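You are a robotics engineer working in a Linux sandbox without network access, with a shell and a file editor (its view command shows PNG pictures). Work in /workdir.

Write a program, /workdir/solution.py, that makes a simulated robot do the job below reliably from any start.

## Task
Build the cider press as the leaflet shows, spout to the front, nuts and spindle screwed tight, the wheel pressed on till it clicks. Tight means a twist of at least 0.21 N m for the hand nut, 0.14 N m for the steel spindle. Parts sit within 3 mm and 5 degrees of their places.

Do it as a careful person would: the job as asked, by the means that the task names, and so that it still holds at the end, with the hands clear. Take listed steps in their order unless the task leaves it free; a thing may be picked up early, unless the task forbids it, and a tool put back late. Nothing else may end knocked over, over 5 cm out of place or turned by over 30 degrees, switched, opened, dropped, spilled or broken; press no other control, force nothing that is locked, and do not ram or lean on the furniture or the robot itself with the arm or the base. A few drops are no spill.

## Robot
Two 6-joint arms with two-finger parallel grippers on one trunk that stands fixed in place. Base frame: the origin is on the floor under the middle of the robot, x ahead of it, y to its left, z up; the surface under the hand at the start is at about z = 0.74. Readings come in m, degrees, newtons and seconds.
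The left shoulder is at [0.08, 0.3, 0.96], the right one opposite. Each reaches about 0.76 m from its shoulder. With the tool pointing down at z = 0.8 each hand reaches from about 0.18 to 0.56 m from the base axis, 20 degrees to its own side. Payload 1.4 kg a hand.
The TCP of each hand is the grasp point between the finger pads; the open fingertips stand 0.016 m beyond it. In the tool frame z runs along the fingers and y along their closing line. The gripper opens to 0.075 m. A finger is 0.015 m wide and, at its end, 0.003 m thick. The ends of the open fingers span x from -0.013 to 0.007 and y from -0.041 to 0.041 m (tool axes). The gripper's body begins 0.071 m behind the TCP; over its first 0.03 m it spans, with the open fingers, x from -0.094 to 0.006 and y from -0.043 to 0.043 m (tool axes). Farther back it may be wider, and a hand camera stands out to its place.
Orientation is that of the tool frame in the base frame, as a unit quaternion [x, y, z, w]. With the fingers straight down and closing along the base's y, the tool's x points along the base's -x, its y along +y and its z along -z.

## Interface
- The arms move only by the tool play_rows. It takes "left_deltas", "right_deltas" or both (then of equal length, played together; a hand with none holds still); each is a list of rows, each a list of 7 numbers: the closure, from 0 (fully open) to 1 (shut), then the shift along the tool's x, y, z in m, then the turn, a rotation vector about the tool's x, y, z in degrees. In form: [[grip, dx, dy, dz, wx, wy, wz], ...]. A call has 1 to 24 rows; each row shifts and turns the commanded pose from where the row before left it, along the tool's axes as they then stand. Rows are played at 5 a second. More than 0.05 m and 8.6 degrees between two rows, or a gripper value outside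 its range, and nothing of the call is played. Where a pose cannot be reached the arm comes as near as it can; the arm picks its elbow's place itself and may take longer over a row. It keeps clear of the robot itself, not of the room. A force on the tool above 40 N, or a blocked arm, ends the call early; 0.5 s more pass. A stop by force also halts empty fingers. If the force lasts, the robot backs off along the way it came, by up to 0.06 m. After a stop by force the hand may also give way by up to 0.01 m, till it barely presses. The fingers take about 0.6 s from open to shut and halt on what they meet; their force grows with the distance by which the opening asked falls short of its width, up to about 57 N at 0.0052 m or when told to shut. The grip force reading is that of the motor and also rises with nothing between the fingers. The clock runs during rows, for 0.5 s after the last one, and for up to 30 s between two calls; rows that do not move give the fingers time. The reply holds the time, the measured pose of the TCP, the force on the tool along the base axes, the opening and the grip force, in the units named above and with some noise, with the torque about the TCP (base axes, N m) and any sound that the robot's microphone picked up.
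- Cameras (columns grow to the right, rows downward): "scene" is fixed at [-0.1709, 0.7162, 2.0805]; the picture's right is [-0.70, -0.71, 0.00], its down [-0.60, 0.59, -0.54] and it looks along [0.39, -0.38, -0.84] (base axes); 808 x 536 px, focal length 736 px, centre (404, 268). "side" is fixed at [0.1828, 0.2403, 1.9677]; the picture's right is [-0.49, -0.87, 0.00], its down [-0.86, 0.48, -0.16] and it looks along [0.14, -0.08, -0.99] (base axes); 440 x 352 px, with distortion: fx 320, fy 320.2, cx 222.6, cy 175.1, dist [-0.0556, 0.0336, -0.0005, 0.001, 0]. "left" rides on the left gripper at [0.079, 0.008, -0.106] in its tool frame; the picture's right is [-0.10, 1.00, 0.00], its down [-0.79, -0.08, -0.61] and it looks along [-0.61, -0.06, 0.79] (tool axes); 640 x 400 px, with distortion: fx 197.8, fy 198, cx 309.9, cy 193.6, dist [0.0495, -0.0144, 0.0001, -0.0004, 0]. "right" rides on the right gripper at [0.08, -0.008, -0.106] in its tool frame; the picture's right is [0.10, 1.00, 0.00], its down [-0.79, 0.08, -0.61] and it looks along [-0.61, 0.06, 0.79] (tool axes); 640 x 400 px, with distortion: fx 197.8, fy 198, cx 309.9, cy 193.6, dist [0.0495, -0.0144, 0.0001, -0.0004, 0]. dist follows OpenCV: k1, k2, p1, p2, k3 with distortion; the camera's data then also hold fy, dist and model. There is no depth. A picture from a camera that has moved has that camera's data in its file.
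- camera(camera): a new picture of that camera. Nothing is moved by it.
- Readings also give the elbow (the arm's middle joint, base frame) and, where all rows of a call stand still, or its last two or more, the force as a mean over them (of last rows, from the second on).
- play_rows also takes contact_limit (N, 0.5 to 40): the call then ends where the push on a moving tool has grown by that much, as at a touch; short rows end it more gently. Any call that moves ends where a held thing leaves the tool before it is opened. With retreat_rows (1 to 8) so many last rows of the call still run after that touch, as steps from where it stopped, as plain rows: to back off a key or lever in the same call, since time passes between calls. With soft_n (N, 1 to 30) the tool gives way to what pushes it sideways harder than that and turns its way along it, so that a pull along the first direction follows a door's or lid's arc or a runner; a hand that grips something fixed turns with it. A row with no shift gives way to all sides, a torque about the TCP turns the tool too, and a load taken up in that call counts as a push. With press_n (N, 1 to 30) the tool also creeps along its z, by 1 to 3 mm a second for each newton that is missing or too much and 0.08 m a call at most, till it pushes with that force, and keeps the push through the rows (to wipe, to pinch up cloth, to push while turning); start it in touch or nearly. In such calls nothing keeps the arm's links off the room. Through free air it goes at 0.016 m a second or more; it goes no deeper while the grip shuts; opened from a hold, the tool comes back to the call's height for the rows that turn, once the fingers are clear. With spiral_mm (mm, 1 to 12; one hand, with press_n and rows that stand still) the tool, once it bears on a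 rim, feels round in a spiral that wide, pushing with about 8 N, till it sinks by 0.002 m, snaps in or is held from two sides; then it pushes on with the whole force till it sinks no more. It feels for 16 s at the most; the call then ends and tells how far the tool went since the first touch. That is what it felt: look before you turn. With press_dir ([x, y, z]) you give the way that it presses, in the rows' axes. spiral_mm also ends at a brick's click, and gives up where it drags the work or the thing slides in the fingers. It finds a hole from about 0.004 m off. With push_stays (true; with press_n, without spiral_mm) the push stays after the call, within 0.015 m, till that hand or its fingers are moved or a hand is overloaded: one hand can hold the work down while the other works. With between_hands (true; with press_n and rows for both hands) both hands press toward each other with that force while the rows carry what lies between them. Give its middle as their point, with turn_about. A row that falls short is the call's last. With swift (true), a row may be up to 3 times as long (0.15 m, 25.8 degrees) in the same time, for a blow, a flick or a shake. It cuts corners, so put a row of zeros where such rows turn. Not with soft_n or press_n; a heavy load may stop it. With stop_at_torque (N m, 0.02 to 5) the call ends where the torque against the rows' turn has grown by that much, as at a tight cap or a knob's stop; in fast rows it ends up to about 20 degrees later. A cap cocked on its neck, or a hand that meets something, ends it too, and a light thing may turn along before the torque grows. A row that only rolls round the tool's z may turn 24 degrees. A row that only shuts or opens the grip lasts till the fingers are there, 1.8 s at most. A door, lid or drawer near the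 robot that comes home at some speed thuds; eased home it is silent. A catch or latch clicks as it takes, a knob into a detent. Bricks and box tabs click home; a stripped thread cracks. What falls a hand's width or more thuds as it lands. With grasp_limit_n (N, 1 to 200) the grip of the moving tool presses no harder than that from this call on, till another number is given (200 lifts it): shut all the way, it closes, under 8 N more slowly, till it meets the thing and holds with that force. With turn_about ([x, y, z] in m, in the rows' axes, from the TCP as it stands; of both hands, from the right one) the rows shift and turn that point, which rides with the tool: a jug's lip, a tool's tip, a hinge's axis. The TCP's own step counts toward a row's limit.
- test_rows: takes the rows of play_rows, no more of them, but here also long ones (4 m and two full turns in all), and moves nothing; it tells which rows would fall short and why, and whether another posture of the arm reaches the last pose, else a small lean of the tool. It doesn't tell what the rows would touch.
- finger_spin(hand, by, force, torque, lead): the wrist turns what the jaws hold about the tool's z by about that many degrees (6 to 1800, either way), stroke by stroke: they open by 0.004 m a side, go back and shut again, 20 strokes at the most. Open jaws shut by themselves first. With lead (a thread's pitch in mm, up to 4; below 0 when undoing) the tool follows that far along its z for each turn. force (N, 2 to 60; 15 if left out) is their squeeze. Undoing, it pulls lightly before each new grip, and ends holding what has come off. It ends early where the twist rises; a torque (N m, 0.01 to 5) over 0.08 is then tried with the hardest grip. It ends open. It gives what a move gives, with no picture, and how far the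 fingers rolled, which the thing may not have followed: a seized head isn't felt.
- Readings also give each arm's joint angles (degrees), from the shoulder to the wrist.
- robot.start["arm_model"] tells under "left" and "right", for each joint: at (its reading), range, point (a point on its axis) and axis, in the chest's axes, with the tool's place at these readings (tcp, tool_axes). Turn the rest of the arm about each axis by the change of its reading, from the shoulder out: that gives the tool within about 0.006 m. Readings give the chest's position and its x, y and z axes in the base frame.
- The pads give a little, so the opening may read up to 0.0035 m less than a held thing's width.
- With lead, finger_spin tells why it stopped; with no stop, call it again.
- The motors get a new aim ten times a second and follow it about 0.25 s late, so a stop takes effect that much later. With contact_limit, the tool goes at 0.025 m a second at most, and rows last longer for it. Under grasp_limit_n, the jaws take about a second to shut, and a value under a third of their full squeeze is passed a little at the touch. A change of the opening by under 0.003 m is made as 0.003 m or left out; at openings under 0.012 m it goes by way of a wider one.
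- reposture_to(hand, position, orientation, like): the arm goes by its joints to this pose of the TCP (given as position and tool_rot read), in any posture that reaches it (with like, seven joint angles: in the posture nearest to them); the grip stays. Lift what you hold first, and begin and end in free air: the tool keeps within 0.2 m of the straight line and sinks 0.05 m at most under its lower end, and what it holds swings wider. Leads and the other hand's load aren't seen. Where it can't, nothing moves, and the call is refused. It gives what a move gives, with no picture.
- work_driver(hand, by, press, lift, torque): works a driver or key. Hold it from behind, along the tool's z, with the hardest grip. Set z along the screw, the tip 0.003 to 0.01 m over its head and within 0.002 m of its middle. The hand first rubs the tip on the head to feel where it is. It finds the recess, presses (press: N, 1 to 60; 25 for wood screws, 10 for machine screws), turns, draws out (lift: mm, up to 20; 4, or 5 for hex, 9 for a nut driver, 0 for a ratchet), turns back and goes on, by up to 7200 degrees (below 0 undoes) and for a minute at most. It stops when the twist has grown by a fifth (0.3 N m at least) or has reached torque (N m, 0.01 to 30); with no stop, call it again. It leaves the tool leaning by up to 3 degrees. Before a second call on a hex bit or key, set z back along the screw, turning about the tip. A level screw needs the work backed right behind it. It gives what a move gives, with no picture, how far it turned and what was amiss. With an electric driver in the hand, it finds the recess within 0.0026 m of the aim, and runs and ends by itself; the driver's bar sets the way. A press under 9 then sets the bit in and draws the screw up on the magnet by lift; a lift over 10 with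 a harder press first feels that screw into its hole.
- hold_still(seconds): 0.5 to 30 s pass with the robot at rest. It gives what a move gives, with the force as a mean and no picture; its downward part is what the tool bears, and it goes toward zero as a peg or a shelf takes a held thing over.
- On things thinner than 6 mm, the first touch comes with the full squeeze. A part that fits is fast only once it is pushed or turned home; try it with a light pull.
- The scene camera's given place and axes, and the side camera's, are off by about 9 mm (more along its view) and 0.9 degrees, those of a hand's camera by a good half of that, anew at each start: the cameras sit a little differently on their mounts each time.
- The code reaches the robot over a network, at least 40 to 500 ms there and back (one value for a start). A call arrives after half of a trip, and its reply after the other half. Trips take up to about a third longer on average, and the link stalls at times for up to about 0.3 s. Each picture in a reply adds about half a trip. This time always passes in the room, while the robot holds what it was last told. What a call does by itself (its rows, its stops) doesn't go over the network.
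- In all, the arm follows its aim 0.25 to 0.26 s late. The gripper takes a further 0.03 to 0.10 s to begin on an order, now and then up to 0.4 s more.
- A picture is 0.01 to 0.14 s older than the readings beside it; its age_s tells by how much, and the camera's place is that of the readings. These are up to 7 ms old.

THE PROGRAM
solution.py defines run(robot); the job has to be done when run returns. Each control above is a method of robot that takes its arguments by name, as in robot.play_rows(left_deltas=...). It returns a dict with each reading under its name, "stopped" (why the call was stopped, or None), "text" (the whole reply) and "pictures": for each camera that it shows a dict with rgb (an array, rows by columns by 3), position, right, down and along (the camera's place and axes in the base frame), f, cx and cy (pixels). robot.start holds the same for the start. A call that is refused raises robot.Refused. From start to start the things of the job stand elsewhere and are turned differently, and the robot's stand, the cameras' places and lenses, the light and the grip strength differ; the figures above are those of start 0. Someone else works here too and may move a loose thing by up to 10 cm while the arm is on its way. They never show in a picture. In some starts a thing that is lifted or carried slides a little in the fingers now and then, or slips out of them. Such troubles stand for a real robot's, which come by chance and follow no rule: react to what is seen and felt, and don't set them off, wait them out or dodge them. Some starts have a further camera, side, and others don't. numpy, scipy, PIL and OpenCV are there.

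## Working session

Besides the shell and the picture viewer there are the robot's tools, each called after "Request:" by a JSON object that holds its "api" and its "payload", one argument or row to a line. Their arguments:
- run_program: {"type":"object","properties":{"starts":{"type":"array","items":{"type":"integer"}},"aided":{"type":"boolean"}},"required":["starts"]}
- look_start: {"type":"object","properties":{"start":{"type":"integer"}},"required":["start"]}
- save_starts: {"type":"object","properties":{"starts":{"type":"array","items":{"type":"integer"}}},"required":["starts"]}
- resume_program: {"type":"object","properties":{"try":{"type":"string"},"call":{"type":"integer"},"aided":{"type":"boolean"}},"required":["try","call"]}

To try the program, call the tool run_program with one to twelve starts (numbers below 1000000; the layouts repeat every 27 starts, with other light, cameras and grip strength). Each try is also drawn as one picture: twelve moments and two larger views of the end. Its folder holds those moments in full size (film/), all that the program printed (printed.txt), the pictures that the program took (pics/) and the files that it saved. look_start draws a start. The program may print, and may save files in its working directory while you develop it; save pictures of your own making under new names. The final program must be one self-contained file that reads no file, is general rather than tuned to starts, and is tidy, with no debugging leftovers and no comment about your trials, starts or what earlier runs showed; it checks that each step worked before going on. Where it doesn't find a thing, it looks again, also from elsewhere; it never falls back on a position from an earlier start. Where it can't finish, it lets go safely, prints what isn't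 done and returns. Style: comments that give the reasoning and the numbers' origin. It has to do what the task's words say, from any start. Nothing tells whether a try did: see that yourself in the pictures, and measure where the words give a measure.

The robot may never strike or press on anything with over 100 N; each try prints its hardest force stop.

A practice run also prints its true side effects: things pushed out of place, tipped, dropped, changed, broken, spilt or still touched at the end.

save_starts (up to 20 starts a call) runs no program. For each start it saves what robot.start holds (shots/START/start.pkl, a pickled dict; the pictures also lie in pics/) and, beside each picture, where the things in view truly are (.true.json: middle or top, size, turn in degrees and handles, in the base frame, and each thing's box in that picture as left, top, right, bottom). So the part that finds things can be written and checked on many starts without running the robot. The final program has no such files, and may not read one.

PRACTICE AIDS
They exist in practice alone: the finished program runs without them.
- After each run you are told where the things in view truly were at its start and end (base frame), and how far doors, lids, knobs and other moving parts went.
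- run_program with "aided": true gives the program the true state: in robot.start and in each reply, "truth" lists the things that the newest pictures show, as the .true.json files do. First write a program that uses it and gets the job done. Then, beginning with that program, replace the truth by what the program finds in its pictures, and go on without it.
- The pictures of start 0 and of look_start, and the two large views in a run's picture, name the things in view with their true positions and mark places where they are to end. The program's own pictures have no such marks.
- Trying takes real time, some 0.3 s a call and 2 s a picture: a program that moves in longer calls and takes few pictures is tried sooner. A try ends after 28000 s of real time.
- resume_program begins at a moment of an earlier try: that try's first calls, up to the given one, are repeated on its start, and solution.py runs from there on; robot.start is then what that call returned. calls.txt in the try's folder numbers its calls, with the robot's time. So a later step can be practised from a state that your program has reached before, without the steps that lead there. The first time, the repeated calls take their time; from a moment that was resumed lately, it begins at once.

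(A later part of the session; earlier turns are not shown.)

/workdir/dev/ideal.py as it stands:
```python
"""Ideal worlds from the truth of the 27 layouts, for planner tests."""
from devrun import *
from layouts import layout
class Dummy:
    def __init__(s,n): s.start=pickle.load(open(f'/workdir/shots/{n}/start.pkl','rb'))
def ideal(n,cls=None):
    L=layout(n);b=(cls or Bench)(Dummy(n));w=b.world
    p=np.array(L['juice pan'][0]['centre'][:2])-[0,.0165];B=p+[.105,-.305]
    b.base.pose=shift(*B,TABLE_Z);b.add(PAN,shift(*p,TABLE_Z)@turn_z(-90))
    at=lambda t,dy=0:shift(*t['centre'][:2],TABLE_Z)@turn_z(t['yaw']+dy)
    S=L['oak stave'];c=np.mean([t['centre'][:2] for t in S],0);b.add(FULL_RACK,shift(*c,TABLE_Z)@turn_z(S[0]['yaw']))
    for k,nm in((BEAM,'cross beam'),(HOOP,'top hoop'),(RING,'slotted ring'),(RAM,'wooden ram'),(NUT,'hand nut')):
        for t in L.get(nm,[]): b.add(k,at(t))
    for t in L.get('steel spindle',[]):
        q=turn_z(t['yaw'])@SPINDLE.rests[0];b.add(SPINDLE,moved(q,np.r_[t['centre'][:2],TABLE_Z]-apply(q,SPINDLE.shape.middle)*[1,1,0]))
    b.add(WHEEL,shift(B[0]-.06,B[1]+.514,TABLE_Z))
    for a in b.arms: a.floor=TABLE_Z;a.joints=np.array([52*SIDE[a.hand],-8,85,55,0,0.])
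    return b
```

```bash
cd /workdir/dev; cat src/75_holds.py src/80_survey.py src/85_handling.py
```

```text
# --------------------------------------------------------------------------------------
# Choosing how to hold a part.  Upright the tool reaches only 0.49 m, so it has to lean, and it
# can lean only about the closing line.  A hold must suit both ends of the part's way.
# --------------------------------------------------------------------------------------

# A hand comes in along its fingers from this far.
STANDOFF = 0.04
# A part is carried to this far above where it meets its seat.
ABOVE = 0.012
# Above this cost a way is cramped enough to be worth setting the part down for another hold.
AWKWARD = 7.0


@functools.cache
def holds_of(kind):
    """Every way to hold a kind of part: the grip of each, and the tool's pose in the part's frame."""
    turns = (turn_y(np.arange(0, 360, 3))[:, None] @ turn_z(np.array([0, 180]))).reshape(-1, 4, 4)
    return np.repeat(kind.grips, len(turns)), np.concatenate([grip.pose @ turns @ shift(z=-grip.depth) for grip in kind.grips])


def lean_cost(tools):
    """The more a tool leans, the longer is the lever of a downward push on its soft wrist."""
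    return 0.3 * (lean_of(tools @ turn_x(180)) / 45) ** 2


def effort(arm, kind, tools, grips, pose, rise, scene, enough=0.55):
    """Cost of each tool pose at a part that has this pose: coming in, backing off, and lifting by `rise`."""
    cost = lean_cost(tools) + [grip.cost / 2 for grip in grips]
    hardest, least = np.zeros(len(tools)), np.full(len(tools), np.inf)
    for back, up in ((0, 0), (STANDOFF, 0), (0, rise), (STANDOFF / 2, 0), (0, rise / 2)):
        left = np.flatnonzero(np.isfinite(hardest) & (least > enough))
        if not len(left):
            break
        joints = arm.joints_to(moved(tools[left] @ shift(z=-back), up * UP))
        hardest[left] = np.maximum(hardest[left], strain(joints))
        for grip in set(grips[left]):
            own = np.isfinite(hardest[left]) & (grips[left] == grip)
            if own.any():
                room = clearance(arm, joints[own], grip.width if up else grip.opening,
                                 scene + [(kind.shape, pose)] * (not up))
                least[left[own]] = np.minimum(least[left[own]], room)
    return np.where(least > enough, cost + hardest + 2 * np.maximum(1.6 - least, 0) ** 2, np.inf)


class Site:
    """A pose at which an arm takes or leaves a part, with the cost and the part's best turn for each hold."""

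    def __init__(self, arm, kind, pose, rise, scene, chosen=None, turns=None):
        grips, holds = holds_of(kind)
        self.arm, self.pose, self.rise = arm, pose, rise
        tools = (pose @ (kind.alike if turns is None else turns))[:, None] @ holds
        # The calibration shifts the joints by a few degrees at most, so the plain model can sort out the rest.
        plain = joints_for(arm.hand, tools)
        worth = ((plain > LOW - 2) & (plain < HIGH + 2)).all(-1) & (plain[..., 2] > STRAIGHT + 0.1)
        turn, hold = np.nonzero(worth if chosen is None else worth & chosen)
        self.costs = np.full(worth.shape, np.inf)
        self.costs[turn, hold] = effort(arm, kind, tools[turn, hold], grips[hold], pose, rise, scene)
        self.cost, self.turn = self.costs.min(0), self.costs.argmin(0)
# --------------------------------------------------------------------------------------
# Getting about, and getting to know the table.
# --------------------------------------------------------------------------------------


class Missing(Trouble):
    def __init__(self, thing):
        super().__init__(f"the {thing.kind.name} is not where it was")
        self.thing = thing


class Bench:
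    def __init__(self, robot):
        self.arms = [Arm(robot, hand) for hand in SIDE]
        self.world = World(self.arms)
        self.rng = np.random.default_rng(0)
        # All that is taken for granted of the base: it stands somewhere within reach, about square to the robot.
        self.base = self.world.add(BASE, shift(0.57, 0.05, TABLE_Z), (0.08, 0.14, 0.0001, 0.01, 0.01, 8))

    def look(self, arm):
        return self.world.look(arm)

    def obstacles(self, arm, without=()):
        return self.world.scene([arm.held, *without]) + self.world.other(arm).outline()

    def go(self, arm, joints, opening=None):
        """Go to a posture by a free way, and the more slowly the narrower that is."""
        arm.pin()
        opening = arm.opening if opening is None else opening
        width = max(opening, arm.width) if arm.held is None else arm.width
        for spare, pace in ((0.015, 1.0), (0.008, 0.6), (0.004, 0.35)):
            stops = route(arm, joints, self.obstacles(arm), width, spare, self.rng)
            if stops is not None:
                return arm.follow(stops, pace * (1.0 if arm.held is None else 0.7), opening=opening)
        raise Trouble(f"no free way was found for the {arm.hand} arm")

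    def park(self, arm):
        """High up and out to the arm's own side, where it is in nobody's way or view."""
        rest = np.array([52 * SIDE[arm.hand], -8, 85, 55, 0, 0])
        if travel(arm.joints, rest) > 0.5:
            self.go(arm, rest)

    def view(self, arm, target, distance, unlike=()):
        """A picture of a place, or None if this arm cannot see it."""
        for farther in (1, 1.2, 1.45):
            joints = viewpoint(arm, np.asarray(target), distance * farther, self.obstacles(arm), self.rng, unlike)
            if joints is not None:
                self.go(arm, joints, WIDEST if arm.held is None else None)
                return Shot(arm, self.world.other(arm))
        return None

    def calibrate(self, arm):
        """Learn an arm's errors from the fixed base, seen in postures as unlike as can be."""
        # The base is still bare, so a picture counts only if it shows nearly all the edges that it should.
        shots, good, usual, self.base.least = [], 0, self.base.least, 0.72
        for _ in range(14):
            target = self.base.pose[:3, 3] + self.rng.normal(0, 0.03 if good else 0.06, 3) * [1, 1, 0]
            shot = self.view(arm, target, 0.43 if good < 2 else 0.38, [shot.joints for shot in shots])
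            if shot is not None:
                shots.append(shot)
                if good >= 3 or self.world.steer(shot, self.base):
                    self.world.absorb(shot)
                    good += self.base.confirmed()
            if good == 5:
                self.base.least = usual
                return shots
        raise Trouble(f"the {arm.hand} camera did not find the base")

    def look_over(self, arm, reaches, distance, unlike=()):
        """Pictures of the arm's own half of the table, at these (ahead, aside) from the base."""
        shots = []
        for ahead, aside in reaches:
            target = self.base.pose[:3, 3] + [ahead, aside * SIDE[arm.hand], 0]
            shot = self.view(arm, target, distance, unlike)
            if shot is not None:
                self.world.absorb(shot)
                shots.append(shot)
        return shots

    def add(self, kind, pose):
        if kind is FULL_RACK:
            rack = self.world.add(RACK, pose, SEEN_FROM_AFAR)
            for slot in RACK_SLOTS:
                self.world.add(STAVE, pose @ shift(*slot[:3, 3] * MM), SEATED, on=rack)
        else:
            self.world.add(kind, pose, ROLLING if kind is SPINDLE else SEEN_FROM_AFAR)

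    def table_outline(self):
        """What is surely table: all that lies between the things.  The spindle may have rolled over the edge."""
        corners = [apply(thing.pose, thing.kind.shape.corners) for thing in self.world.things if thing.kind is not SPINDLE]
        return ConvexHull(np.vstack(corners)[:, :2]).equations

    def survey(self):
        shots = []
        for arm in self.arms:
            # Back and up is free: the arm came from there, and the rods stand farther out.
            arm.pin(moved(arm.read, (-0.04, 0, 0.11)))
        self.park(self.arms[1])
        for arm in self.arms:
            shots += self.calibrate(arm)
            shots += self.look_over(arm, ((-0.17, 0.05), (-0.13, 0.27), (0.1, 0.25), (0.05, 0.47), (-0.13, 0.47)), 0.37)
            self.park(arm)
        self.world.anchor(self.base)
        # Steel is grey like the table and known only by edges, so it is sought when the rest can be left out.
        for kinds in ((FULL_RACK, BEAM, HOOP, RING, RAM, WHEEL, CUP, NUT, NUT), (PAN,), (SPINDLE,)):
            chart = Chart(shots, self.world.scene(), self.base.pose[:3, 3] - (0.03, 0, 0), (0.26, 0.64))
            for kind in kinds:
                self.add(kind, chart.best(kind, self.world.scene())[1])
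            for shot in shots:
                self.world.absorb(shot)
        for arm in self.arms:
            arm.floor = TABLE_Z
        self.table = self.table_outline()
        return shots
# --------------------------------------------------------------------------------------
# Taking parts and setting them into their seats.
# --------------------------------------------------------------------------------------

# How far a part that has been let go may be off its seat, if it has caught on something.
ASKEW = (0.002, 0.002, 0.003, 2, 2, 2)


class Seat:
    """A part's place on another thing, in mm.

    The two first meet when the part is `entry` over that place, and it has to come in within `within`.
    From `free` over it the part is guided well enough to slide home by its weight.  A part that
    `spins` fits in any turn.
    """

    def __init__(self, kind, on, pose, entry, within, free=0, spins=False):
        self.kind, self.on, self.relative = kind, on, moved(pose, pose[:3, 3] * (MM - 1))
        self.entry, self.within, self.free = entry * MM, within * MM, free * MM
        self.turns = turn_z(np.arange(ROUND) * 360 / ROUND) if spins else kind.alike
        self.rise = self.entry - self.free + ABOVE

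    def pose(self, height=0.0):
        return moved(self.on.pose @ self.relative, height * UP)

    def site(self, arm, scene):
        return Site(arm, self.kind, self.pose(self.free), self.rise, scene, None, self.turns)

    def misfit(self, thing):
        """The step from the seat to the thing, in the turn in which it is nearest."""
        steps = to_step(inverse(self.pose() @ self.turns) @ thing.place())
        return steps[size(steps[:, 3:]).argmin()]


class Handler(Bench):
    def reach_for(self, thing, arm, grip, hold):
        """Bring the open fingers round a thing, looking on the way.  `hold` is the tool's pose in its frame."""

        def tool(back):
            return thing.place() @ hold @ shift(z=-back)

        if thing.holder is None:
            self.park(self.world.other(arm))
        self.go(arm, arm.joints_to(tool(STANDOFF)), grip.opening)
        if thing.holder is None and not thing.seated:
            self.world.loosen(thing, NUDGED)
        self.look(arm)
        if not thing.confirmed():
            raise Missing(thing)
        for back in (0.02, 0):
            arm.follow(arm.line(tool(back)), 0.5)
            arm.settle(tool(back), 0.0012)
            self.look(arm)
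        arm.settle(tool(0), 0.0008)
        arm.grip = grip

    def shut_on(self, thing, arm, force=200):
        arm.set_fingers(0, grasp_limit_n=force)
        if not -0.0045 < arm.width - arm.grip.width < 0.0035:
            raise Trouble(f"the fingers closed to {arm.width / MM:.0f} mm on the {thing.kind.name}")

    def take(self, thing, site, hold):
        """Grip a thing in the given way, lift it, and see how it sits between the fingers."""
        arm, giver, kind = site.arm, thing.holder, thing.kind
        grips, holds = holds_of(kind)
        grip, turn = grips[hold], kind.alike[site.turn[hold]]
        self.reach_for(thing, arm, grip, turn @ holds[hold])
        self.shut_on(thing, arm)
        # The pads bring the gripped faces square to the closing line and to its middle.
        faces = inverse(arm.tool()) @ thing.place() @ turn @ grip.pose
        square = from_step(np.r_[0, 0, 0, np.degrees(np.cross(faces[:3, 1], [0, np.sign(faces[1, 1]), 0]))])
        faces = moved(square @ moved(faces, -faces[:3, 3]), faces[:3, 3] * [1, 0, 1])
        self.world.put(thing, faces @ inverse(turn @ grip.pose), GRIPPED, holder=arm)
        if giver is None:
            arm.follow(arm.line(moved(arm.tool(), site.rise * UP)), 0.3, free=False)
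        else:
            self.back_off(giver)
        self.look(arm)

    def back_off(self, arm):
        arm.set_fingers(arm.grip.opening)
        arm.follow(arm.line(arm.tool() @ shift(z=-STANDOFF)), 0.5)

    def carry_to(self, thing, seat):
        """Carry a held thing to above its seat, in the best of the turns in which it fits there."""
        arm, kind = thing.holder, thing.kind
        tools = seat.pose(seat.free) @ seat.turns @ inverse(thing.pose)
        self.park(self.world.other(arm))
        costs = effort(arm, kind, tools, np.repeat(arm.grip, len(tools)), seat.pose(seat.free), seat.rise,
                       self.obstacles(arm), 0.1)
        if not np.isfinite(costs.min()):
            raise Trouble(f"the {kind.name} cannot be brought to its place as it is held")
        seat.relative = seat.relative @ seat.turns[costs.argmin()]
        self.go(arm, arm.joints_to(moved(tools[costs.argmin()], seat.rise * UP)))
        self.world.loosen(thing, GRIPPED)

    def hover(self, thing, entry, within):
        """Bring a held thing to where the shoulder alone will lower it to this pose, till a picture shows it there."""
        arm = thing.holder
        for attempt in range(6):
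            self.look(arm)
            foot = thing.pose[:3, 3]
            tool = arm.raised(entry() @ inverse(thing.pose), foot, 0.0055)
            if not arm.settle(tool, within * (1 + 0.15 * attempt), foot, 0.0022):
                return

    def enter(self, thing, seat):
        """One try to lower a held thing into its seat."""
        arm = thing.holder

        def way(side, aside, lean, height):
            return seat.pose(height) @ shift(side * aside) @ turn_y(side * lean)

        # The ends of a slot have no lead-in.  So a stave goes in by one corner and then slides to that end:
        # the far one, where the wrist's give takes it anyway, unless leaning that way overstretches the arm.
        side = np.sign((thing.place()[:3, 3] - arm.links()[3][:3, 3]) @ seat.pose()[:3, 0]) * (thing.kind is STAVE)
        side = min((side, -side), key=lambda choice: (choice != side) * 0.6 + strain(
            arm.joints_to(way(choice, -0.002, 2.5, seat.entry + 0.005) @ inverse(thing.pose))))
        self.hover(thing, lambda: way(side, -0.002, 2.5, seat.entry - 0.001), seat.within)
        self.report("hover", thing, seat)
        dip = seat.pose(seat.entry - 0.001)[2, 3] - thing.place()[2, 3]
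        stops = [arm.raised(arm.tool(), thing.pose[:3, 3], dip)]
        stops += [way(side, 0.0007, 2, seat.entry - 0.004) @ inverse(thing.pose)] * abs(int(side))
        stops += [seat.pose(seat.free) @ inverse(thing.pose)]
        for start, stop in zip([arm.tool()] + stops, stops):
            # A joint that is turned back at once overshoots, so the way goes on from where the thing has got to.
            if arm.tool()[2, 3] > stop[2, 3] - 0.002:
                arm.follow(arm.line(stop, start), 0.08 + 2 * size((stop - start)[:3, 3]), free=False)
            self.report("down", thing, seat)

    def is_in(self, thing, seat):
        """Look whether a held thing has passed the mouth of its seat."""
        self.world.loosen(thing, GRIPPED / 2)
        self.look(thing.holder)
        self.report("look", thing, seat)
        off = seat.misfit(thing)
        return off[2] < (seat.free + min(seat.entry, 0.016)) / 2 and size(off[:2]) < 0.005

    def coax(self, thing):
        """Rub a thing that has caught round in a widening spiral with a light push, so that it finds its way in."""
        arm, turns = thing.holder, np.linspace(0, 1, 21)[1:]
        radii = 0.0022 * np.minimum(np.minimum(2.5 * turns, 1), 8 * (1 - turns))
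        tools = moved(arm.tool(), turn_z(900 * turns)[:, :3, 0] * radii[:, None] - 0.003 * turns[:, None] * UP)
        arm.follow(arm.joints_to(tools), 0.05, free=False, press=1.5)
        arm.push([0.7, 0])

    def insert(self, thing, seat):
        """Get a held thing into its seat.  Where it catches, coax it; failing that, lift it and aim anew."""
        arm = thing.holder
        for _ in range(7):
            self.enter(thing, seat)
            if self.is_in(thing, seat):
                return
            self.coax(thing)
            if self.is_in(thing, seat):
                return
            arm.follow(arm.line(moved(arm.tool(), max(seat.entry + 0.007 - seat.misfit(thing)[2], 0.004) * UP)), 0.15, free=False)
            arm.pin()
            self.world.loosen(thing, GRIPPED)
        raise Trouble(f"the {thing.kind.name} did not go into its seat")

    def centre(self, thing, seat):
        """Bring a held thing to the middle of the play that its seat leaves it, just short of resting there."""
        arm = thing.holder
        for attempt in range(5):
            off = seat.misfit(thing)
            if size(off[:2]) < 0.0007 + 0.00015 * attempt and off[2] < seat.free + 0.002:
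                return
            arm.settle(seat.pose(seat.free) @ inverse(thing.pose), 0.0005, thing.pose[:3, 3], 0.0015, 2, free=False)
            self.look(arm)
            self.report("centre", thing, seat)

    def let_go(self, thing, seat):
        """Open the hand, draw it back, and see that the thing sits as it should."""
        arm = thing.holder
        self.world.put(thing, seat.pose(), ASKEW, on=seat.on)
        self.back_off(arm)
        self.look(arm)
        self.report("left", thing, seat, arm)
```

```bash
cd /workdir/dev; cat src/87_fetching.py src/88_screwing.py; cat devrun.py exp.py build.py; cat ../solution.py
```

```text
# --------------------------------------------------------------------------------------
# Getting a part into a hand with a hold that suits its seat: at once, after setting it down
# elsewhere, from the other hand, or after drawing it within reach.
# --------------------------------------------------------------------------------------

# What a second grip counts for, on top of the costs of its postures.
DETOUR = 3.0


class Fetcher(Handler):
    def has_room(self, thing, pose, gap):
        """Whether a thing can lie at this pose: on the table, and this far from all else."""
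        points = apply(pose, thing.kind.shape.cloud)
        return ((points[:, :2] @ self.table[:, :2].T + self.table[:, 2]).max() < 0.01
                and all(shape.distances(apply(inverse(at), points), np.full(len(points), gap)).min() > gap
                        for shape, at in self.world.scene([thing])))

    def stopovers(self, thing, poses, rise, takes, gives):
        """For each pose and pair of arms: the costs of each hold for bringing the thing there, and for going on."""
        scene = self.world.scene([thing])
        for pose in poses:
            firsts = [(take, Site(take.arm, thing.kind, pose, rise, scene, np.isfinite(take.cost))) for take in takes]
            firsts = [(take, leave) for take, leave in firsts if np.isfinite(leave.cost.min())]
            for give in gives if firsts else ():
                if rise or any(take.arm is not give.arm for take, _ in firsts):
                    retake = Site(give.arm, thing.kind, pose, rise, scene, np.isfinite(give.cost))
                    for take, leave in firsts:
                        yield (take.cost + leave.cost).min() + (retake.cost + give.cost).min(), take, leave, retake, give

    def by_table(self, thing, takes, gives):
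        """The best way to set a thing down for another hold: its cost, and what does it."""
        spots = self.rng.uniform((0.25, -0.6, TABLE_Z), (0.6, 0.75, TABLE_Z), (1500, 3))
        # Both arms that are to work there should find it at a handy distance, about 0.36 m.
        far = sum(np.min([np.abs(size((spots - shoulder(site.arm.hand)[:3, 3])[:, :2]) - 0.36) for site in sites], 0) ** 2
                  for sites in (takes, gives))
        poses = moved(turn_z(self.rng.uniform(0, 360, len(spots))) @ thing.kind.rests[-1], spots)
        order = np.argsort(far + self.rng.uniform(0, 0.01, len(spots)))
        free = itertools.islice((pose for pose in poses[order] if self.has_room(thing, pose, 0.02)), 30)
        cost, take, leave, _, _ = min(self.stopovers(thing, free, thing.kind.rise, takes, gives),
                                      key=lambda way: way[0], default=(np.inf,) * 5)

        def do():
            self.take(thing, take, (take.cost + leave.cost).argmin())
            self.set_down(thing, leave.pose)

        return cost + DETOUR, do

    def set_down(self, thing, pose):
        arm, seat = thing.holder, Seat(thing.kind, self.base, np.eye(4), 12, 0)
        seat.relative = inverse(self.base.pose) @ pose
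        self.carry_to(thing, seat)
        self.look(arm)
        arm.follow(arm.line(seat.pose(-0.002) @ inverse(thing.pose)), 0.12, free=False)
        off = (thing.place() - seat.pose())[:3, 3]
        if off[2] > 0.006:
            raise Trouble(f"the {thing.kind.name} did not come down to the table")
        self.world.put(thing, moved(seat.pose(), off * [1, 1, 0]), ROLLING if thing.kind is SPINDLE else SET_DOWN)
        self.back_off(arm)
        self.look(arm)

    def by_hand(self, thing, takes, gives):
        """The best way to pass a thing from one hand to the other: its cost, and what does it."""
        kind, count = thing.kind, 60
        spots = self.rng.uniform((0.3, -0.12, 0.95), (0.45, 0.12, 1.12), (count, 3))
        poses = moved(turn_z(self.rng.uniform(0, 360, count)) @ turn_x(self.rng.uniform(-70, 70, count))
                      @ turn_y(self.rng.uniform(-25, 25, count)), spots)
        ways = sorted((way for way in self.stopovers(thing, poses, 0, takes, gives) if way[1].arm is not way[4].arm),
                      key=lambda way: way[0])
        (grips, holds), best = holds_of(kind), (np.inf,)
        for least, take, offer, _, give in ways[:10]:
            costs = take.cost + offer.cost
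            # The hands need room, so holds that are further apart are tried too.
            for first in [*np.argsort(costs)[:2], *np.argsort(costs + self.rng.uniform(0, 4, len(costs)))[:4]]:
                if least < best[0] and np.isfinite(costs[first]):
                    pose = offer.pose @ kind.alike[offer.turn[first]]
                    joints = take.arm.joints_to(pose @ holds[first])
                    cost = self.meeting(thing, pose, take.arm, joints, grips[first], give)[0] + costs[first]
                    best = min(best, (cost, take, first, pose, give), key=lambda way: way[0])

        def do():
            _, take, first, pose, give = best
            giver = take.arm
            self.take(thing, take, first)
            turn = kind.alike[size(to_step(thing.pose @ kind.alike @ holds[first])[:, 3:]).argmin()]
            self.go(giver, giver.joints_to(pose @ inverse(thing.pose @ turn)))
            self.world.loosen(thing, GRIPPED)
            self.look(giver)
            cost, retake, second = self.meeting(thing, thing.place(), giver, giver.joints, giver.grip, give)
            if not np.isfinite(cost):
                raise Trouble(f"the other hand cannot get at the {kind.name}")
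            self.take(thing, retake, second)

        return best[0] + DETOUR, do

    def meeting(self, thing, pose, giver, joints, grip, give):
        """Cost, site and hold for taking a thing out of a hand, which has to open and draw back afterwards."""
        scene = self.world.scene([thing]) + giver.outline(joints, grip.width) + giver.outline(joints, grip.opening)[:1] \
            + giver.outline(giver.joints_to(giver.tool(joints) @ shift(z=-STANDOFF)), grip.opening)
        retake = Site(give.arm, thing.kind, pose, 0, scene, np.isfinite(give.cost))
        costs = retake.cost + give.cost
        return costs.min(), retake, costs.argmin()

    def draw_near(self, thing):
        """Draw a ring that is out of reach toward a shoulder, with the shut fingers laid over its near wall."""
        arm = min(self.arms, key=lambda arm: size(thing.middle() - shoulder(arm.hand)[:3, 3]))
        scene, heading, count = self.world.scene([thing]), heading_to(arm.hand, thing.middle()), 600
        pulls = [-length * turn_z(heading + aside)[:3, 0] for length in (0.11, 0.08, 0.05) for aside in (0, -15, 15, -30, 30)]
        pull = next((pull for pull in pulls if all(self.has_room(thing, moved(thing.pose, part * pull), 0.008)
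                                                  for part in (0.5, 0.75, 1))), None)
        if pull is None or thing.kind not in (RING, HOOP):
            raise Trouble(f"the {thing.kind.name} is out of reach")
        top = TABLE_Z + 2 * thing.kind.shape.half[2]
        # The fingertips go 12 mm past the wall's inner edge, so that they sink a little behind it.
        tip = np.r_[(thing.middle() + 0.04 * unit(pull))[:2], top - 0.002]
        tilts = self.rng.uniform(40, 68, count)
        tools = leaning(tip, heading + self.rng.uniform(-15, 15, count), tilts, self.rng.uniform(-110, 110, count)) \
            @ shift(z=-FINGER[0, 0] * MM)
        costs = 0.1 * tilts
        for by in (-0.004 * UP, 0.025 * UP, pull - 0.004 * UP):
            joints = arm.joints_to(moved(tools, by))
            costs = costs + strain(joints) + np.where(clearance(arm, joints, 0, scene) > 0.8, 0, np.inf)
        if not np.isfinite(costs.min()):
            raise Trouble(f"the {thing.kind.name} is out of reach")
        hook = inverse(thing.pose) @ tools[costs.argmin()]
        print("hook tilt", tilts[costs.argmin()], costs.min(), arm.joints_to(tools[costs.argmin()]), pull)
        self.park(self.world.other(arm))
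        self.go(arm, arm.joints_to(moved(thing.pose @ hook, 0.025 * UP)), 0)
        self.look(arm)
        arm.follow(arm.line(thing.pose @ hook), 0.15, free=False)
        start, tool = thing.pose, arm.tool()
        arm.push(np.linspace(1, 3, 4))
        arm.follow(arm.line(moved(tool, pull), tool), 0.2, free=False, press=3)
        drawn = (arm.tool() - tool)[:3, 3] * [1, 1, 0]
        arm.follow(arm.line(moved(arm.tool(), 0.04 * UP)), 0.3, free=False)
        self.world.put(thing, moved(start, drawn), (0.012, 0.012, 0.0001, 0.05, 0.05, 12))
        self.look(arm)

    def fetch(self, things, seat):
        """Take one of these like things with a hold that suits the seat.  Returns it."""
        kind = things[0].kind
        for _ in range(5):
            gives = [seat.site(arm, self.world.scene(things[:len(things) == 1])) for arm in self.arms]
            gives, ways = [give for give in gives if np.isfinite(give.cost.min())], []
            if not gives:
                raise Trouble(f"the place of the {kind.name} is out of reach")
            for thing, give in itertools.product(things, gives):
                take = Site(give.arm, kind, thing.pose, kind.rise, self.world.scene([thing]), np.isfinite(give.cost))
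                costs = take.cost + give.cost
                # Of like things, those that the other arm can reach are kept for it.
                spare = 5 * size(thing.middle() - shoulder(self.world.other(give.arm).hand)[:3, 3])
                ways.append((costs.min() - spare, costs.min(), thing, functools.partial(self.take, thing, take, costs.argmin())))
            _, cost, thing, do = min(ways, key=lambda way: way[0])
            note = "direct %.1f" % cost
            if cost > AWKWARD:
                sites = {thing: [Site(arm, kind, thing.pose, kind.rise, self.world.scene([thing])) for arm in self.arms]
                         for thing in things}
                handy = min(things, key=lambda thing: min(site.cost.min() for site in sites[thing]))
                takes = [site for site in sites[handy] if np.isfinite(site.cost.min())]
                for detour in (self.by_hand, self.by_table) if kind in (STAVE, BEAM) else (self.by_table, self.by_hand):
                    if takes and (cost > AWKWARD if note.startswith("direct") else np.isinf(cost)):
                        other = detour(handy, takes, gives)
                        note = "%s %.1f (%s)" % (detour.__name__, other[0], note)
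                        if other[0] < cost:
                            (cost, do), thing = other, handy
                if np.isinf(cost):
                    thing, do = handy, functools.partial(self.draw_near, handy)
            print("fetch", kind.name, note)
            do()
            if thing.holder is not None:
                return thing
        raise Trouble(f"no hold was found for the {kind.name}")
# --------------------------------------------------------------------------------------
# Screwing.  An upright tool does not reach the threads, so the leaning hand swings round them.
# --------------------------------------------------------------------------------------

# A grip of 25 N slips at about 0.5 N m, so a stroke that runs into the seat does no harm.
RUNNING_GRIP = 25
# How far a part on its thread may be off what a stroke should have made of it.
STROKE = (0.0001, 0.0001, 0.0004, 0.1, 0.1, 3)


class Screwer(Fetcher):
    def best_stroke(self, thing, travel):
        """The arm, hold and length for strokes that can go on till the part has sunk by `travel`."""
        kind, (grips, holds), strokes = thing.kind, holds_of(thing.kind), []
        for arm in self.arms:
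            site = Site(arm, kind, moved(thing.pose, -travel * UP), travel, self.world.scene([thing]), grips == grips[0])
            costs = site.costs
            # A stroke ends on a like turn of the part, so that the next grip meets two flats again.
            for count in range(1, 1 + kind.turns * 135 // 360):
                costs = np.maximum(site.costs, np.roll(costs, 1, 0))
                turn, hold = np.unravel_index(costs.argmin(), costs.shape)
                length = count * 360 / kind.turns
                strokes.append((costs.min() + 200 / length, arm, kind.alike[turn] @ holds[hold], length))
        cost, arm, hold, length = min(strokes, key=lambda stroke: stroke[0])
        if not np.isfinite(cost):
            raise Trouble(f"no hand can turn the {kind.name}")
        return arm, hold, length

    def screw(self, thing, home, pitch, tight):
        """Turn a part down its thread to this height on the base, and on till it resists with `tight` N m."""

        def to_go():
            return (inverse(self.base.pose) @ thing.pose)[2, 3] - home

        def arc(start, end):
            yaws = np.linspace(start, end, 2 + int(abs(end - start) / 7))[1:]
            return arm.joints_to(thing.pose @ turn_z(-yaws) @ shift(z=-pitch * yaws / 360 * (end > start)) @ hold)

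        arm, hold, length = self.best_stroke(thing, max(to_go(), 0.001))
        self.reach_for(thing, arm, thing.kind.grips[0], hold)
        lead, yaw = pitch * length / 360, yaw_of(inverse(self.base.pose) @ thing.pose)
        print("strokes", arm.hand, length, lean_of(hold @ turn_x(180)))
        for stroke in range(int(max(to_go(), 0) / lead + 900 / length)):
            # A picture tells the height to about 0.5 mm.  Near the seat the twist is felt every 7.5 degrees.
            near = to_go() < lead + 0.0008
            self.shut_on(thing, arm, 200 if near else RUNNING_GRIP)
            for start, end in itertools.pairwise(np.linspace(0, length, 1 + (round(length / 7.5) if near else 1))):
                arm.follow(arc(start, end), free=False, press=1.5 * (stroke < 3))
                twist = arm.reply[arm.hand + "_torque"][2]
                self.report("turn %d %.1f %.2f %.1f" % (stroke, end, twist, to_go() / MM), thing, None, arm)
                if near and twist > tight:
                    arm.push([0, 0])
                    thing.pose = thing.pose @ turn_z(-end) @ shift(z=-pitch * end / 360)
                    self.back_off(arm)
                    return
            arm.set_fingers(arm.grip.opening)
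            thing.pose = thing.pose @ shift(z=-lead)
            arm.follow(arc(length, 0))
            self.world.loosen(thing, STROKE)
            self.look(arm)
        raise Trouble(f"the {thing.kind.name} did not get tight")
"""Development harness: counts calls, saves states for offline replay and for resume_program."""
import sys,time,pickle,copyreg,os,glob,traceback
sys.path.insert(0,'/workdir');sys.path.insert(0,'/workdir/dev')
import numpy as np,cv2
np.set_printoptions(precision=2,suppress=True,linewidth=200)
import sol
from sol import *
KINDS={k.name:k for k in vars(sol).values() if isinstance(k,Kind)}
def kind_named(n): return KINDS[n]
copyreg.pickle(Kind,lambda k:(kind_named,(k.name,)))
_si=Shape.__init__
Shape.__init__=lambda s,solids:_si(s,[(c if c.ndim==3 else c.reshape(2,-1,3),a,b) for c,a,b in solids])
copyreg.pickle(Shape,lambda s:(Shape,(s.solids,)))
class Proxy:
    def __init__(s,robot): s.robot=robot;s.n=0;s.start=robot.start;s.Refused=robot.Refused;s.truth={};s.t=0;s.wait=0;s.last=None
    def __getattr__(s,name):
        if name.startswith('__'): raise AttributeError(name)
        def call(**kw):
            t=time.time();s.n+=1;r=getattr(s.robot,name)(**kw);s.wait+=time.time()-t;s.t=r.get('t',s.t)
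            if name=='camera': s.last=r
            return r
        return call
    def __reduce__(s): return (int,(s.n,))
def save(obj,name):
    with open(name,'wb') as f: pickle.dump(obj,f)
def strip(arm_list):
    for a in arm_list: a.reply={k:v for k,v in a.reply.items() if k!='pictures'}
VERBOSE=[1]
_absorb=World.absorb
def absorb(self,shot,*a,**k):
    rb=shot.arm.robot
    if isinstance(rb,Proxy):
        if not hasattr(shot,'n'): shot.n=rb.n;shot.truth=(rb.last or {}).get('truth')
        strip(self.arms);os.makedirs('st',exist_ok=True);rgb=shot.picture.rgb;shot.picture.rgb=None
        if not os.path.exists('st/%04d.pkl'%shot.n): save((self,shot),'st/%04d.pkl'%shot.n)
        shot.picture.rgb=rgb
    t=time.process_time();cam=shot.arm.camera(shot.joints);r=_absorb(self,shot,*a,**k)
    if VERBOSE[0]:
        d=to_step(inverse(cam)@shot.picture.pose)
        print('  #%s %s cam %.1fmm %.2f° (%.1fs)'%(getattr(shot,'n','?'),shot.arm.hand[0],size(d[:3])*1e3,size(d[3:]),time.process_time()-t),' '.join('%s%s%d/%d'%(x.kind.name[:3],'*' if x.holder else '',x.match*100,x.points) for x in self.things if x.points>7 and (VERBOSE[0]>1 or x.holder or not x.confirmed() or x.kind is BASE)))
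    return r
World.absorb=absorb
_shot=Shot.__init__
def shot_init(self,arm,other):
    _shot(self,arm,other)
    if isinstance(arm.robot,Proxy): self.n=arm.robot.n;self.truth=(arm.robot.last or {}).get('truth')
Shot.__init__=shot_init
def rundir(run): return sorted(glob.glob(f'/workdir/runs/{run}')or glob.glob(f'/workdir/runs/{run}*'))[-1] if not run.startswith('/') else run
def picfile(run,n):
    run=rundir(run)
    fs=sorted((f for f in glob.glob(f'{run}/pics/*.png') if not os.path.basename(f).startswith('000')),key=lambda f:int(os.path.basename(f).split('_')[0]))
    cs=[int(l.split()[0]) for l in open(f'{run}/calls.txt') if l.split()[-1]=='camera']
    return fs[cs.index(n)-len(cs)]
def load(run,n):
    """(world, shot) as they were before picture n was absorbed"""
    run=rundir(run)
    w,s=pickle.load(open(f'{run}/st/%04d.pkl'%n,'rb'))
    w.rng=getattr(w,'rng',np.random.default_rng(0));upgrade(w)
    s.picture.rgb=cv2.imread(picfile(run,n))[...,::-1].astype(np.float32)
    return w,s
def draw(w,shot,scale=2,crop=None,extra=(),gamma=.8):
    pic=shot.picture;scene=w.scene()+list(extra);n=len(scene);scene+=shot.aim()
    im=np.clip((pic.rgb[...,::-1]/np.percentile(pic.rgb,90))**gamma*220,0,255).astype(np.uint8);im=cv2.resize(im,None,fx=scale,fy=scale,interpolation=cv2.INTER_CUBIC)
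    for k in range(n+1):
        e=Edges(pic,scene,k)
        for (u,v),su in zip((e.pixels+.5)*scale-.5,e.sure):
            cv2.circle(im,(int(round(u*8)),int(round(v*8))),5,(0,255,0) if su else (255,255,0),-1,cv2.LINE_AA,3)
    if crop is not None: im=im[int(crop[1]*scale):int(crop[3]*scale),int(crop[0]*scale):int(crop[2]*scale)]
    return im
def show(run,ns,scale=1.5,crop=(60,0,580,260),cols=2,fit=True,out='/workdir/tmp/a.png'):
    from montage import montage
    ims=[]
    for n in ns:
        w,s=load(run,n)
        if fit: w.absorb(s)
        ims.append(draw(w,s,scale,crop))
    cv2.imwrite(out,montage(ims,cols,labels=ns))
import json
def offline_shot(f,arm,other=None):
    d=json.load(open(f[:-4]+'.json'));d['rgb']=cv2.imread(f)[...,::-1]
    s=Shot.__new__(Shot);s.arm=arm;s.picture=Picture(d);s.joints=joints_for(arm.hand,s.picture.pose@inverse(arm.mount));s.width=75;s.other=[] if other is None else other.outline()
    return s
# ---- snapshots for resume_program, and traces
GRIPS={id(g):(k.name,i) for k in KINDS.values() for i,g in enumerate(k.grips)}
def grip_named(k,i): return KINDS[k].grips[min(i,len(KINDS[k].grips)-1)]
copyreg.pickle(Grip,lambda g:(grip_named,GRIPS[id(g)]))
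def snap(b,name):
    rb=b.arms[0].robot;strip(b.arms);os.makedirs('snap',exist_ok=True);save(b,'snap/%s.pkl'%name);print('== snap',name,'call',rb.n,'t',rb.t)
def restore(rb,run,name):
    b=pickle.load(open(rundir(run)+'/snap/%s.pkl'%name,'rb'));rb.n=b.arms[0].robot
    for a in b.arms: a.robot=rb
    upgrade(b.world)
    return b
def upgrade(w):
    for a in w.arms:
        if a.drag.shape[1]==4: a.drag,a.drag_cov=USUAL_DRAG.copy(),DRAG_SPREAD[:,:,None]**2*np.eye(6)
    if len(w.arms[0].errors)==30:
        for a in w.arms:
            a.errors=np.r_[a.errors,np.zeros(6)];w.slots[a]=np.r_[w.slots[a],w.play_slots[a]]
            m=joints_for(a.hand,a.read);a.joints=m-PLAY*np.tanh((a.command-m)/.12)
def mm(step): return '[%s | %s]'%(' '.join('%.1f'%v for v in step[:3]*1e3),' '.join('%.1f'%v for v in step[3:]))
def force(arm):
    r=arm.reply;return np.array(r.get(arm.hand+'_mean force',r[arm.hand+'_force']))
def rel(thing,seat): return to_step(inverse(shift(*seat.pose()[:3,3]))@thing.place()@inverse(moved(seat.pose(),-seat.pose()[:3,3])))
def tell(tag,thing,seat,arm=None):
    arm=arm or thing.holder;print('   ',tag,arm.robot.n,mm(rel(thing,seat)) if seat else '','F',force(arm).round(1),'w%.1f'%(arm.width*1e3),arm.reply.get('sound',''),arm.reply['stopped'] or '')
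def truth(b,name):
    rb=b.arms[0].robot;return [(np.round(np.array(t['centre'])*1e3).astype(int).tolist(),t.get('yaw')) for t in (rb.last or {}).get('truth',[]) if name in t['name']] or [None]
FOLLOW=[]
_follow=Arm.follow
def follow(self,stops,*a,**k):
    if not isinstance(self.robot,Proxy): return _follow(self,stops,*a,**k)
    j0=self.joints.copy();m0=joints_for(self.hand,self.read);g=np.array(stops[-1]);lead={w:self.aim(g,w)-g+w*k.get('urge',0) for w in (1,-1)};last=g-(np.array(stops[-2]) if len(stops)>1 else j0)
    try: return _follow(self,stops,*a,**k)
    finally:
        FOLLOW.append(dict(n=self.robot.n,hand=self.hand,j0=j0,m0=m0,goal=np.array(stops[-1]),j1=self.joints.copy(),m1=joints_for(self.hand,self.read),lead=lead,a=a,k=k,stops=len(stops),last=last,held=self.held and self.held.kind.name,F=force(self)))
        if len(FOLLOW)%10==0: save(FOLLOW,'follow.pkl')
Arm.follow=follow
Handler.report=lambda b,tag,th,seat,arm=None:tell(tag,th,seat,arm)
from devrun import *
def S(x,y,z): return shift(x*MM,y*MM,z*MM)
def pick_stave(b,seat):
    w=b.world;opts=[]
    for a in b.arms:
        gv=Site(a,STAVE,seat.pose(.008),.02,w.scene())
        for st in w.all_of(STAVE):
            if st.seated: continue
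            tk=Site(a,STAVE,st.pose,.032,w.scene([st]),np.isfinite(gv.cost));c=tk.cost+gv.cost
            opts.append((c.min()-5*size(st.middle()-shoulder(w.other(a).hand)[:3,3]),c.min(),tk,c.argmin(),st))
    _,c,tk,hold,st=min(opts,key=lambda o:o[0]);print('stave plan',tk.arm.hand,'cost %.1f'%c,'tw'[hold//120],'tilt %.0f'%lean_of(st.pose@holds_of(STAVE)[1][hold]@turn_x(180)))
    b.take(st,tk,hold);print('   held',mm(to_step(st.pose)),'w',tk.arm.width);return st
def main(robot,run,name,f):
    t=time.time();rb=Proxy(robot);b=restore(rb,run,name);b.world.rng=b.rng;b.__class__=getattr(sol,"Builder",Screwer)
    if not hasattr(b,"table"): b.table=restore(Proxy(robot),"021_"+run.split("_")[1],"survey").table_outline()
    try: f(b)
    except Exception: traceback.print_exc(file=sys.stdout)
    save(FOLLOW,'follow.pkl');print('time %.0f wait %.0f robot %.0f calls %d'%(time.time()-t,rb.wait,rb.t,rb.n))
def close_view(b,arm,target,distance,elev,unlike=()):
    """dev: picture from about this elevation"""
    rng=b.rng;count=6000;scene=b.obstacles(arm)
    rays=unit(np.c_[rng.uniform(-.45,-.08,count),rng.uniform(-.4,.4,count),np.ones(count)])
    d=distance*rng.uniform(1,1.8,count);ahead=arm.mount[:3,3]+rays*d[:,None]
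    tools=leaning(target,heading_to(arm.hand,target)+rng.uniform(-100,100,count),rng.uniform(-30,75,count),rng.uniform(-100,100,count))@shift(*-ahead.T)
    J=arm.joints_to(tools);eye=(tools@arm.mount)[:,:3,3];v=unit(eye-target);el=np.degrees(np.arcsin(v[:,2]))
    cost=.3*strain(J)+12*d/distance+np.abs(el-elev)/3
    for u in unlike: cost=cost+8*np.exp(-(size(v-u)/.6)**2)
    best=np.argsort(cost)[:min(np.isfinite(cost).sum(),900)]
    if not len(best): return
    for k in best[clearance(arm,J[best],arm.opening,scene,.012)>1]:
        s=target-eye[k]
        if first_hits(shift(*eye[k]),unit(s)[None],scene)[0][0]>size(s)-.025:
            b.park(b.world.other(arm))
            try: b.go(arm,J[k],WIDEST)
            except Trouble: continue
            sh=b.look(arm);print('view',sh.n,'d %.0f el %.0f'%(d[k]*1e3,el[k]),sh.picture.pixels(apply(inverse(sh.picture.pose),target)).round());return v[k]
def put(b,things,seat,name=None):
    th=b.fetch(things,seat);b.carry_to(th,seat);b.insert(th,seat);b.let_go(th,seat);th.seated=True
    if name: snap(b,name)
    return th
def one(b,kind): return b.world.all_of(kind)[0]
import glob,sys
def text(): return ''.join(open(f).read().rstrip('\n')+'\n\n' for f in sorted(glob.glob('/workdir/dev/src/*.py'))).rstrip('\n')+'\n'
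open('/workdir/dev/sol.py','w').write(text())
import sys; sys.path.insert(0,'/workdir/dev')
from exp import *
def f(b):
    w=b.world;VERBOSE[0]=0;base=b.base;arm=b.arm;arm.grip=NUT.grips[0]
    th=max(w.all_of(NUT),key=lambda t:t.pose[2,3]);th.seated=True
    arm.follow(arm.line(arm.tool()@shift(z=-STANDOFF)),.5)
    b.screw(th,.1875,.00125,.45);b.look(arm);print(truth(b,'nut'));snap(b,'nut1')
    VERBOSE[0]=1
    seat=Seat(NUT,base,shift(0,122,194.5),10.5,.7,0,True)
    th=put(b,[t for t in w.all_of(NUT) if not t.seated],seat,'nut2_on');print(truth(b,'nut'))
    VERBOSE[0]=0
    b.screw(th,.1875,.00125,.45);b.look(arm);print(truth(b,'nut'));snap(b,'nut2')
    VERBOSE[0]=1
    seat=Seat(SPINDLE,base,shift(0,0,177.5),10,.7,0,True)
    th=b.fetch(w.all_of(SPINDLE),seat);arm=th.holder;print('held',mm(to_step(th.pose)),arm.width);b.carry_to(th,seat);snap(b,'sp_above');print('tilt',lean_of(arm.tool()@turn_x(180)),arm.joints)
    b.enter(th,seat);b.is_in(th,seat);print(truth(b,'spindle'));snap(b,'sp_in');b.coax(th);b.is_in(th,seat);print(truth(b,'spindle'));snap(b,'sp_coaxed')
def run(robot): main(robot,'028_start0','s20',f)
```

```bash
cd /workdir; ls start0 start0/pics runs | head -80; cat runs/031_start0/printed.txt | tail -40; cat dev/t15.py
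```

```text
runs:
003_start10
004_start11
004_start16
005_start0
006_start0
007_start0
007_start8
008_start0
009_start0
010_start0
010_start13
011_start0
011_start13
012_start0
013_start0
014_start0
015_start0
016_start0
017_start0
018_start0
019_start0
020_start0
021_start0
021_start11
021_start13
021_start25
021_start8
022_start0
023_start0
024_start0
025_start0
026_start0
027_start0
028_start0
029_start0
030_start0
031_start0

start0:
pics

start0/pics:
000_left.json
000_left.png
000_right.json
000_right.png
000_scene.json
000_scene.png
000_side.json
000_side.png
    turn 23 45.0 0.04 0.3 1026  F [-1.7 -0.8 -0.4] w28.8  
    turn 23 52.5 0.02 0.3 1027  F [-0.5  0.7 -0.2] w28.8  
    turn 23 60.0 0.03 0.3 1028  F [-1.1  0.4 -0.1] w28.8  
    turn 23 67.5 0.00 0.3 1029  F [ 0.3 -0.1 -0.2] w28.8  
    turn 23 75.0 0.05 0.3 1030  F [ 0.7 -0.1 -0.9] w28.8  
    turn 23 82.5 0.08 0.3 1031  F [ 0.1 -1.9 -1.2] w28.8  
    turn 23 90.0 -0.01 0.3 1032  F [-0.4 -0.2  0.5] w28.8  
    turn 24 7.5 0.06 -0.0 1037  F [-0.4 -0.9  0.1] w28.8  
    turn 24 15.0 0.04 -0.0 1038  F [-0.2  1.3  0.2] w28.8  
    turn 24 22.5 0.05 -0.0 1039  F [-0.5  1.   0.3] w28.8  
    turn 24 30.0 0.06 -0.0 1040  F [ 0.1 -0.2  0.3] w28.8  
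    turn 24 37.5 0.15 -0.0 1041  F [ 0.5 -1.3  0.5] w28.8  
    turn 24 45.0 0.17 -0.0 1042  F [ 0.  -0.7 -0.4] w28.8  
    turn 24 52.5 0.36 -0.0 1043  F [-1.2 -0.6 -0.6] w28.8  
    turn 24 60.0 0.43 -0.0 1044  F [ 0.3 -1.2  0.7] w28.6  
    turn 24 67.5 0.52 -0.0 1045  F [-0.5 -1.   0.7] w28.8  
[([495, -22, 936], 138.0), ([495, 222, 936], -114.0)]
== snap nut2 call 1049 t 1898.5
fetch spindle direct 1.6
  #1055 r cam 2.1mm 0.23° (0.1s) bas91/48
  #1058 r cam 0.3mm 0.06° (0.1s) bas86/29
  #1061 r cam 0.7mm 0.11° (0.1s) bas76/21 pan25/8
  #1065 r cam 0.5mm 0.12° (0.1s) bas83/31 spi*82/128
held [54.7 0.4 26.8 | 146.4 0.2 -104.4] 0.0286
== snap sp_above call 1068 t 1936.2
tilt 70.43839279160393 [40.03 28.14 92.61 -7.48 -5.12 -3.44]
  #1069 r cam 1.4mm 0.24° (0.1s) bas100/22 spi*90/122
  #1075 r cam 0.2mm 0.06° (0.1s) bas100/21 spi*88/121
    hover 1075 [0.1 0.0 12.7 | 0.5 0.0 0.2] F [-0.7  0.1 -1.2] w28.6  
    down 1076 [1.2 -1.2 10.0 | 0.3 0.2 0.1] F [ 0.5  0.6 -0.8] w28.6  
    down 1077 [-1.5 2.4 -0.1 | 0.2 0.1 0.2] F [ 0.7 -0.2 -0.7] w28.6  
  #1078 r cam 1.6mm 0.11° (0.2s) bas90/22 spi*90/102
    look 1078 [-0.3 1.1 0.1 | 0.2 0.2 0.1] F [ 0.7 -0.2 -0.7] w28.6  
[([493, 98, 955], -135.0)]
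== snap sp_in call 1078 t 1948.3
  #1082 r cam 1.3mm 0.11° (0.2s) bas95/20 spi*91/85
    look 1082 [-0.7 0.9 -10.5 | -0.4 0.9 -0.1] F [ 1.5  1.3 -0.5] w28.6  
[([493, 99, 944], -135.0)]
== snap sp_coaxed call 1082 t 1956.2
time 700 wait 687 robot 1956 calls 1082
from ideal import *
import sol
S=lambda x,y,z:shift(x*MM,y*MM,z*MM)
class Sim(Fetcher):
    """moves are taken for granted"""
    def look(s,arm): pass
    def park(s,arm): arm.joints=np.array([52*SIDE[arm.hand],-8,85,55,0,0.])
    def go(s,arm,joints,opening=None):
        opening=arm.opening if opening is None else opening
        route(arm,joints,s.obstacles(arm),max(opening,arm.width) if arm.held is None else arm.width,s.rng);arm.joints=joints;arm.opening=opening
        if arm.held is None: arm.width=opening
def follow(a,stops,*x,**k): a.joints=np.array(stops[-1])
def fingers(a,o,**k): a.opening=o;a.width=o or a.want
Arm.follow=follow;Arm.settle=lambda *a,**k:False;Arm.set_fingers=fingers;Arm.push=lambda *a,**k:None;Thing.confirmed=lambda s:True
_take=Handler.take
def take(s,thing,site,hold):
    site.arm.want=holds_of(thing.kind)[0][hold].width;_take(s,thing,site,hold);LOG.append('%s%d'%(site.arm.hand[0].upper(),hold//240))
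Handler.take=take;Handler.report=lambda *a:None
LOG=[];sol.print=lambda *a:LOG.append(' '.join(map(str,a[2:])) if a[0]=='fetch' else 'HOOK %.0f %.1f'%a[1:3])
def put(b,things,seat):
    LOG.clear();t=time.time();th=things[0]
    try:
        th=b.fetch(things,seat);b.carry_to(th,seat);a=th.holder;a.joints=a.joints_to(seat.pose(seat.free)@inverse(th.pose));LOG.append('tilt%.0f'%lean_of(a.tool()@turn_x(180)));b.let_go(th,seat)
    except Trouble as e:
        LOG.append('!!'+str(e))
        for x in things:
            if x.holder: th=x
        b.world.put(th,seat.pose(),SEATED)
        for a in b.arms: b.park(a)
    th.seated=True;print('  ',th.kind.name,' '.join(LOG).replace('direct','d'),'%.0fs'%(time.time()-t),end=';',flush=True);return th
if __name__=='__main__':
  for n in map(int,sys.argv[2:]):
    b=ideal(n,Sim);w=b.world;b.table=b.table_outline();print('\n',n,b.base.pose[:2,3],end='');do=sys.argv[1]
    def P(things,seat,key):
        if key in do: return put(b,things,seat)
        things[0].pose=seat.pose();things[0].seated=True;return things[0]
    pan=P(w.all_of(PAN),Seat(b.base,S(0,0,22),9,1.2),'p');ring=P(w.all_of(RING),Seat(pan,S(0,0,3.6),8,1,2.5),'r');y0=round(yaw_of(ring.pose)/45)*45
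    for k in (0,4,1,7,2,5,3,6): P([s for s in w.all_of(STAVE) if not s.seated],Seat(ring,turn_z(45*k-y0)@S(60.4,0,4)@turn_z(90),16,.8,7),'s')
    P(w.all_of(HOOP),Seat(ring,S(0,0,104),8,1),'h');P(w.all_of(RAM),Seat(pan,S(0,0,12),105,1),'a')
    beam=P(w.all_of(BEAM),Seat(b.base,S(0,0,165.5)@turn_z(90),39,1),'b')
    for y in (122,-122): P([s for s in w.all_of(NUT) if not s.seated],Seat(b.base,S(0,y,200),5,1),'n')
    sp=P(w.all_of(SPINDLE),Seat(b.base,S(0,0,185),5,1),'x');sp.pose=b.base.pose@S(0,0,149.6);P(w.all_of(WHEEL),Seat(sp,S(0,0,64.5),14,1),'w')
```

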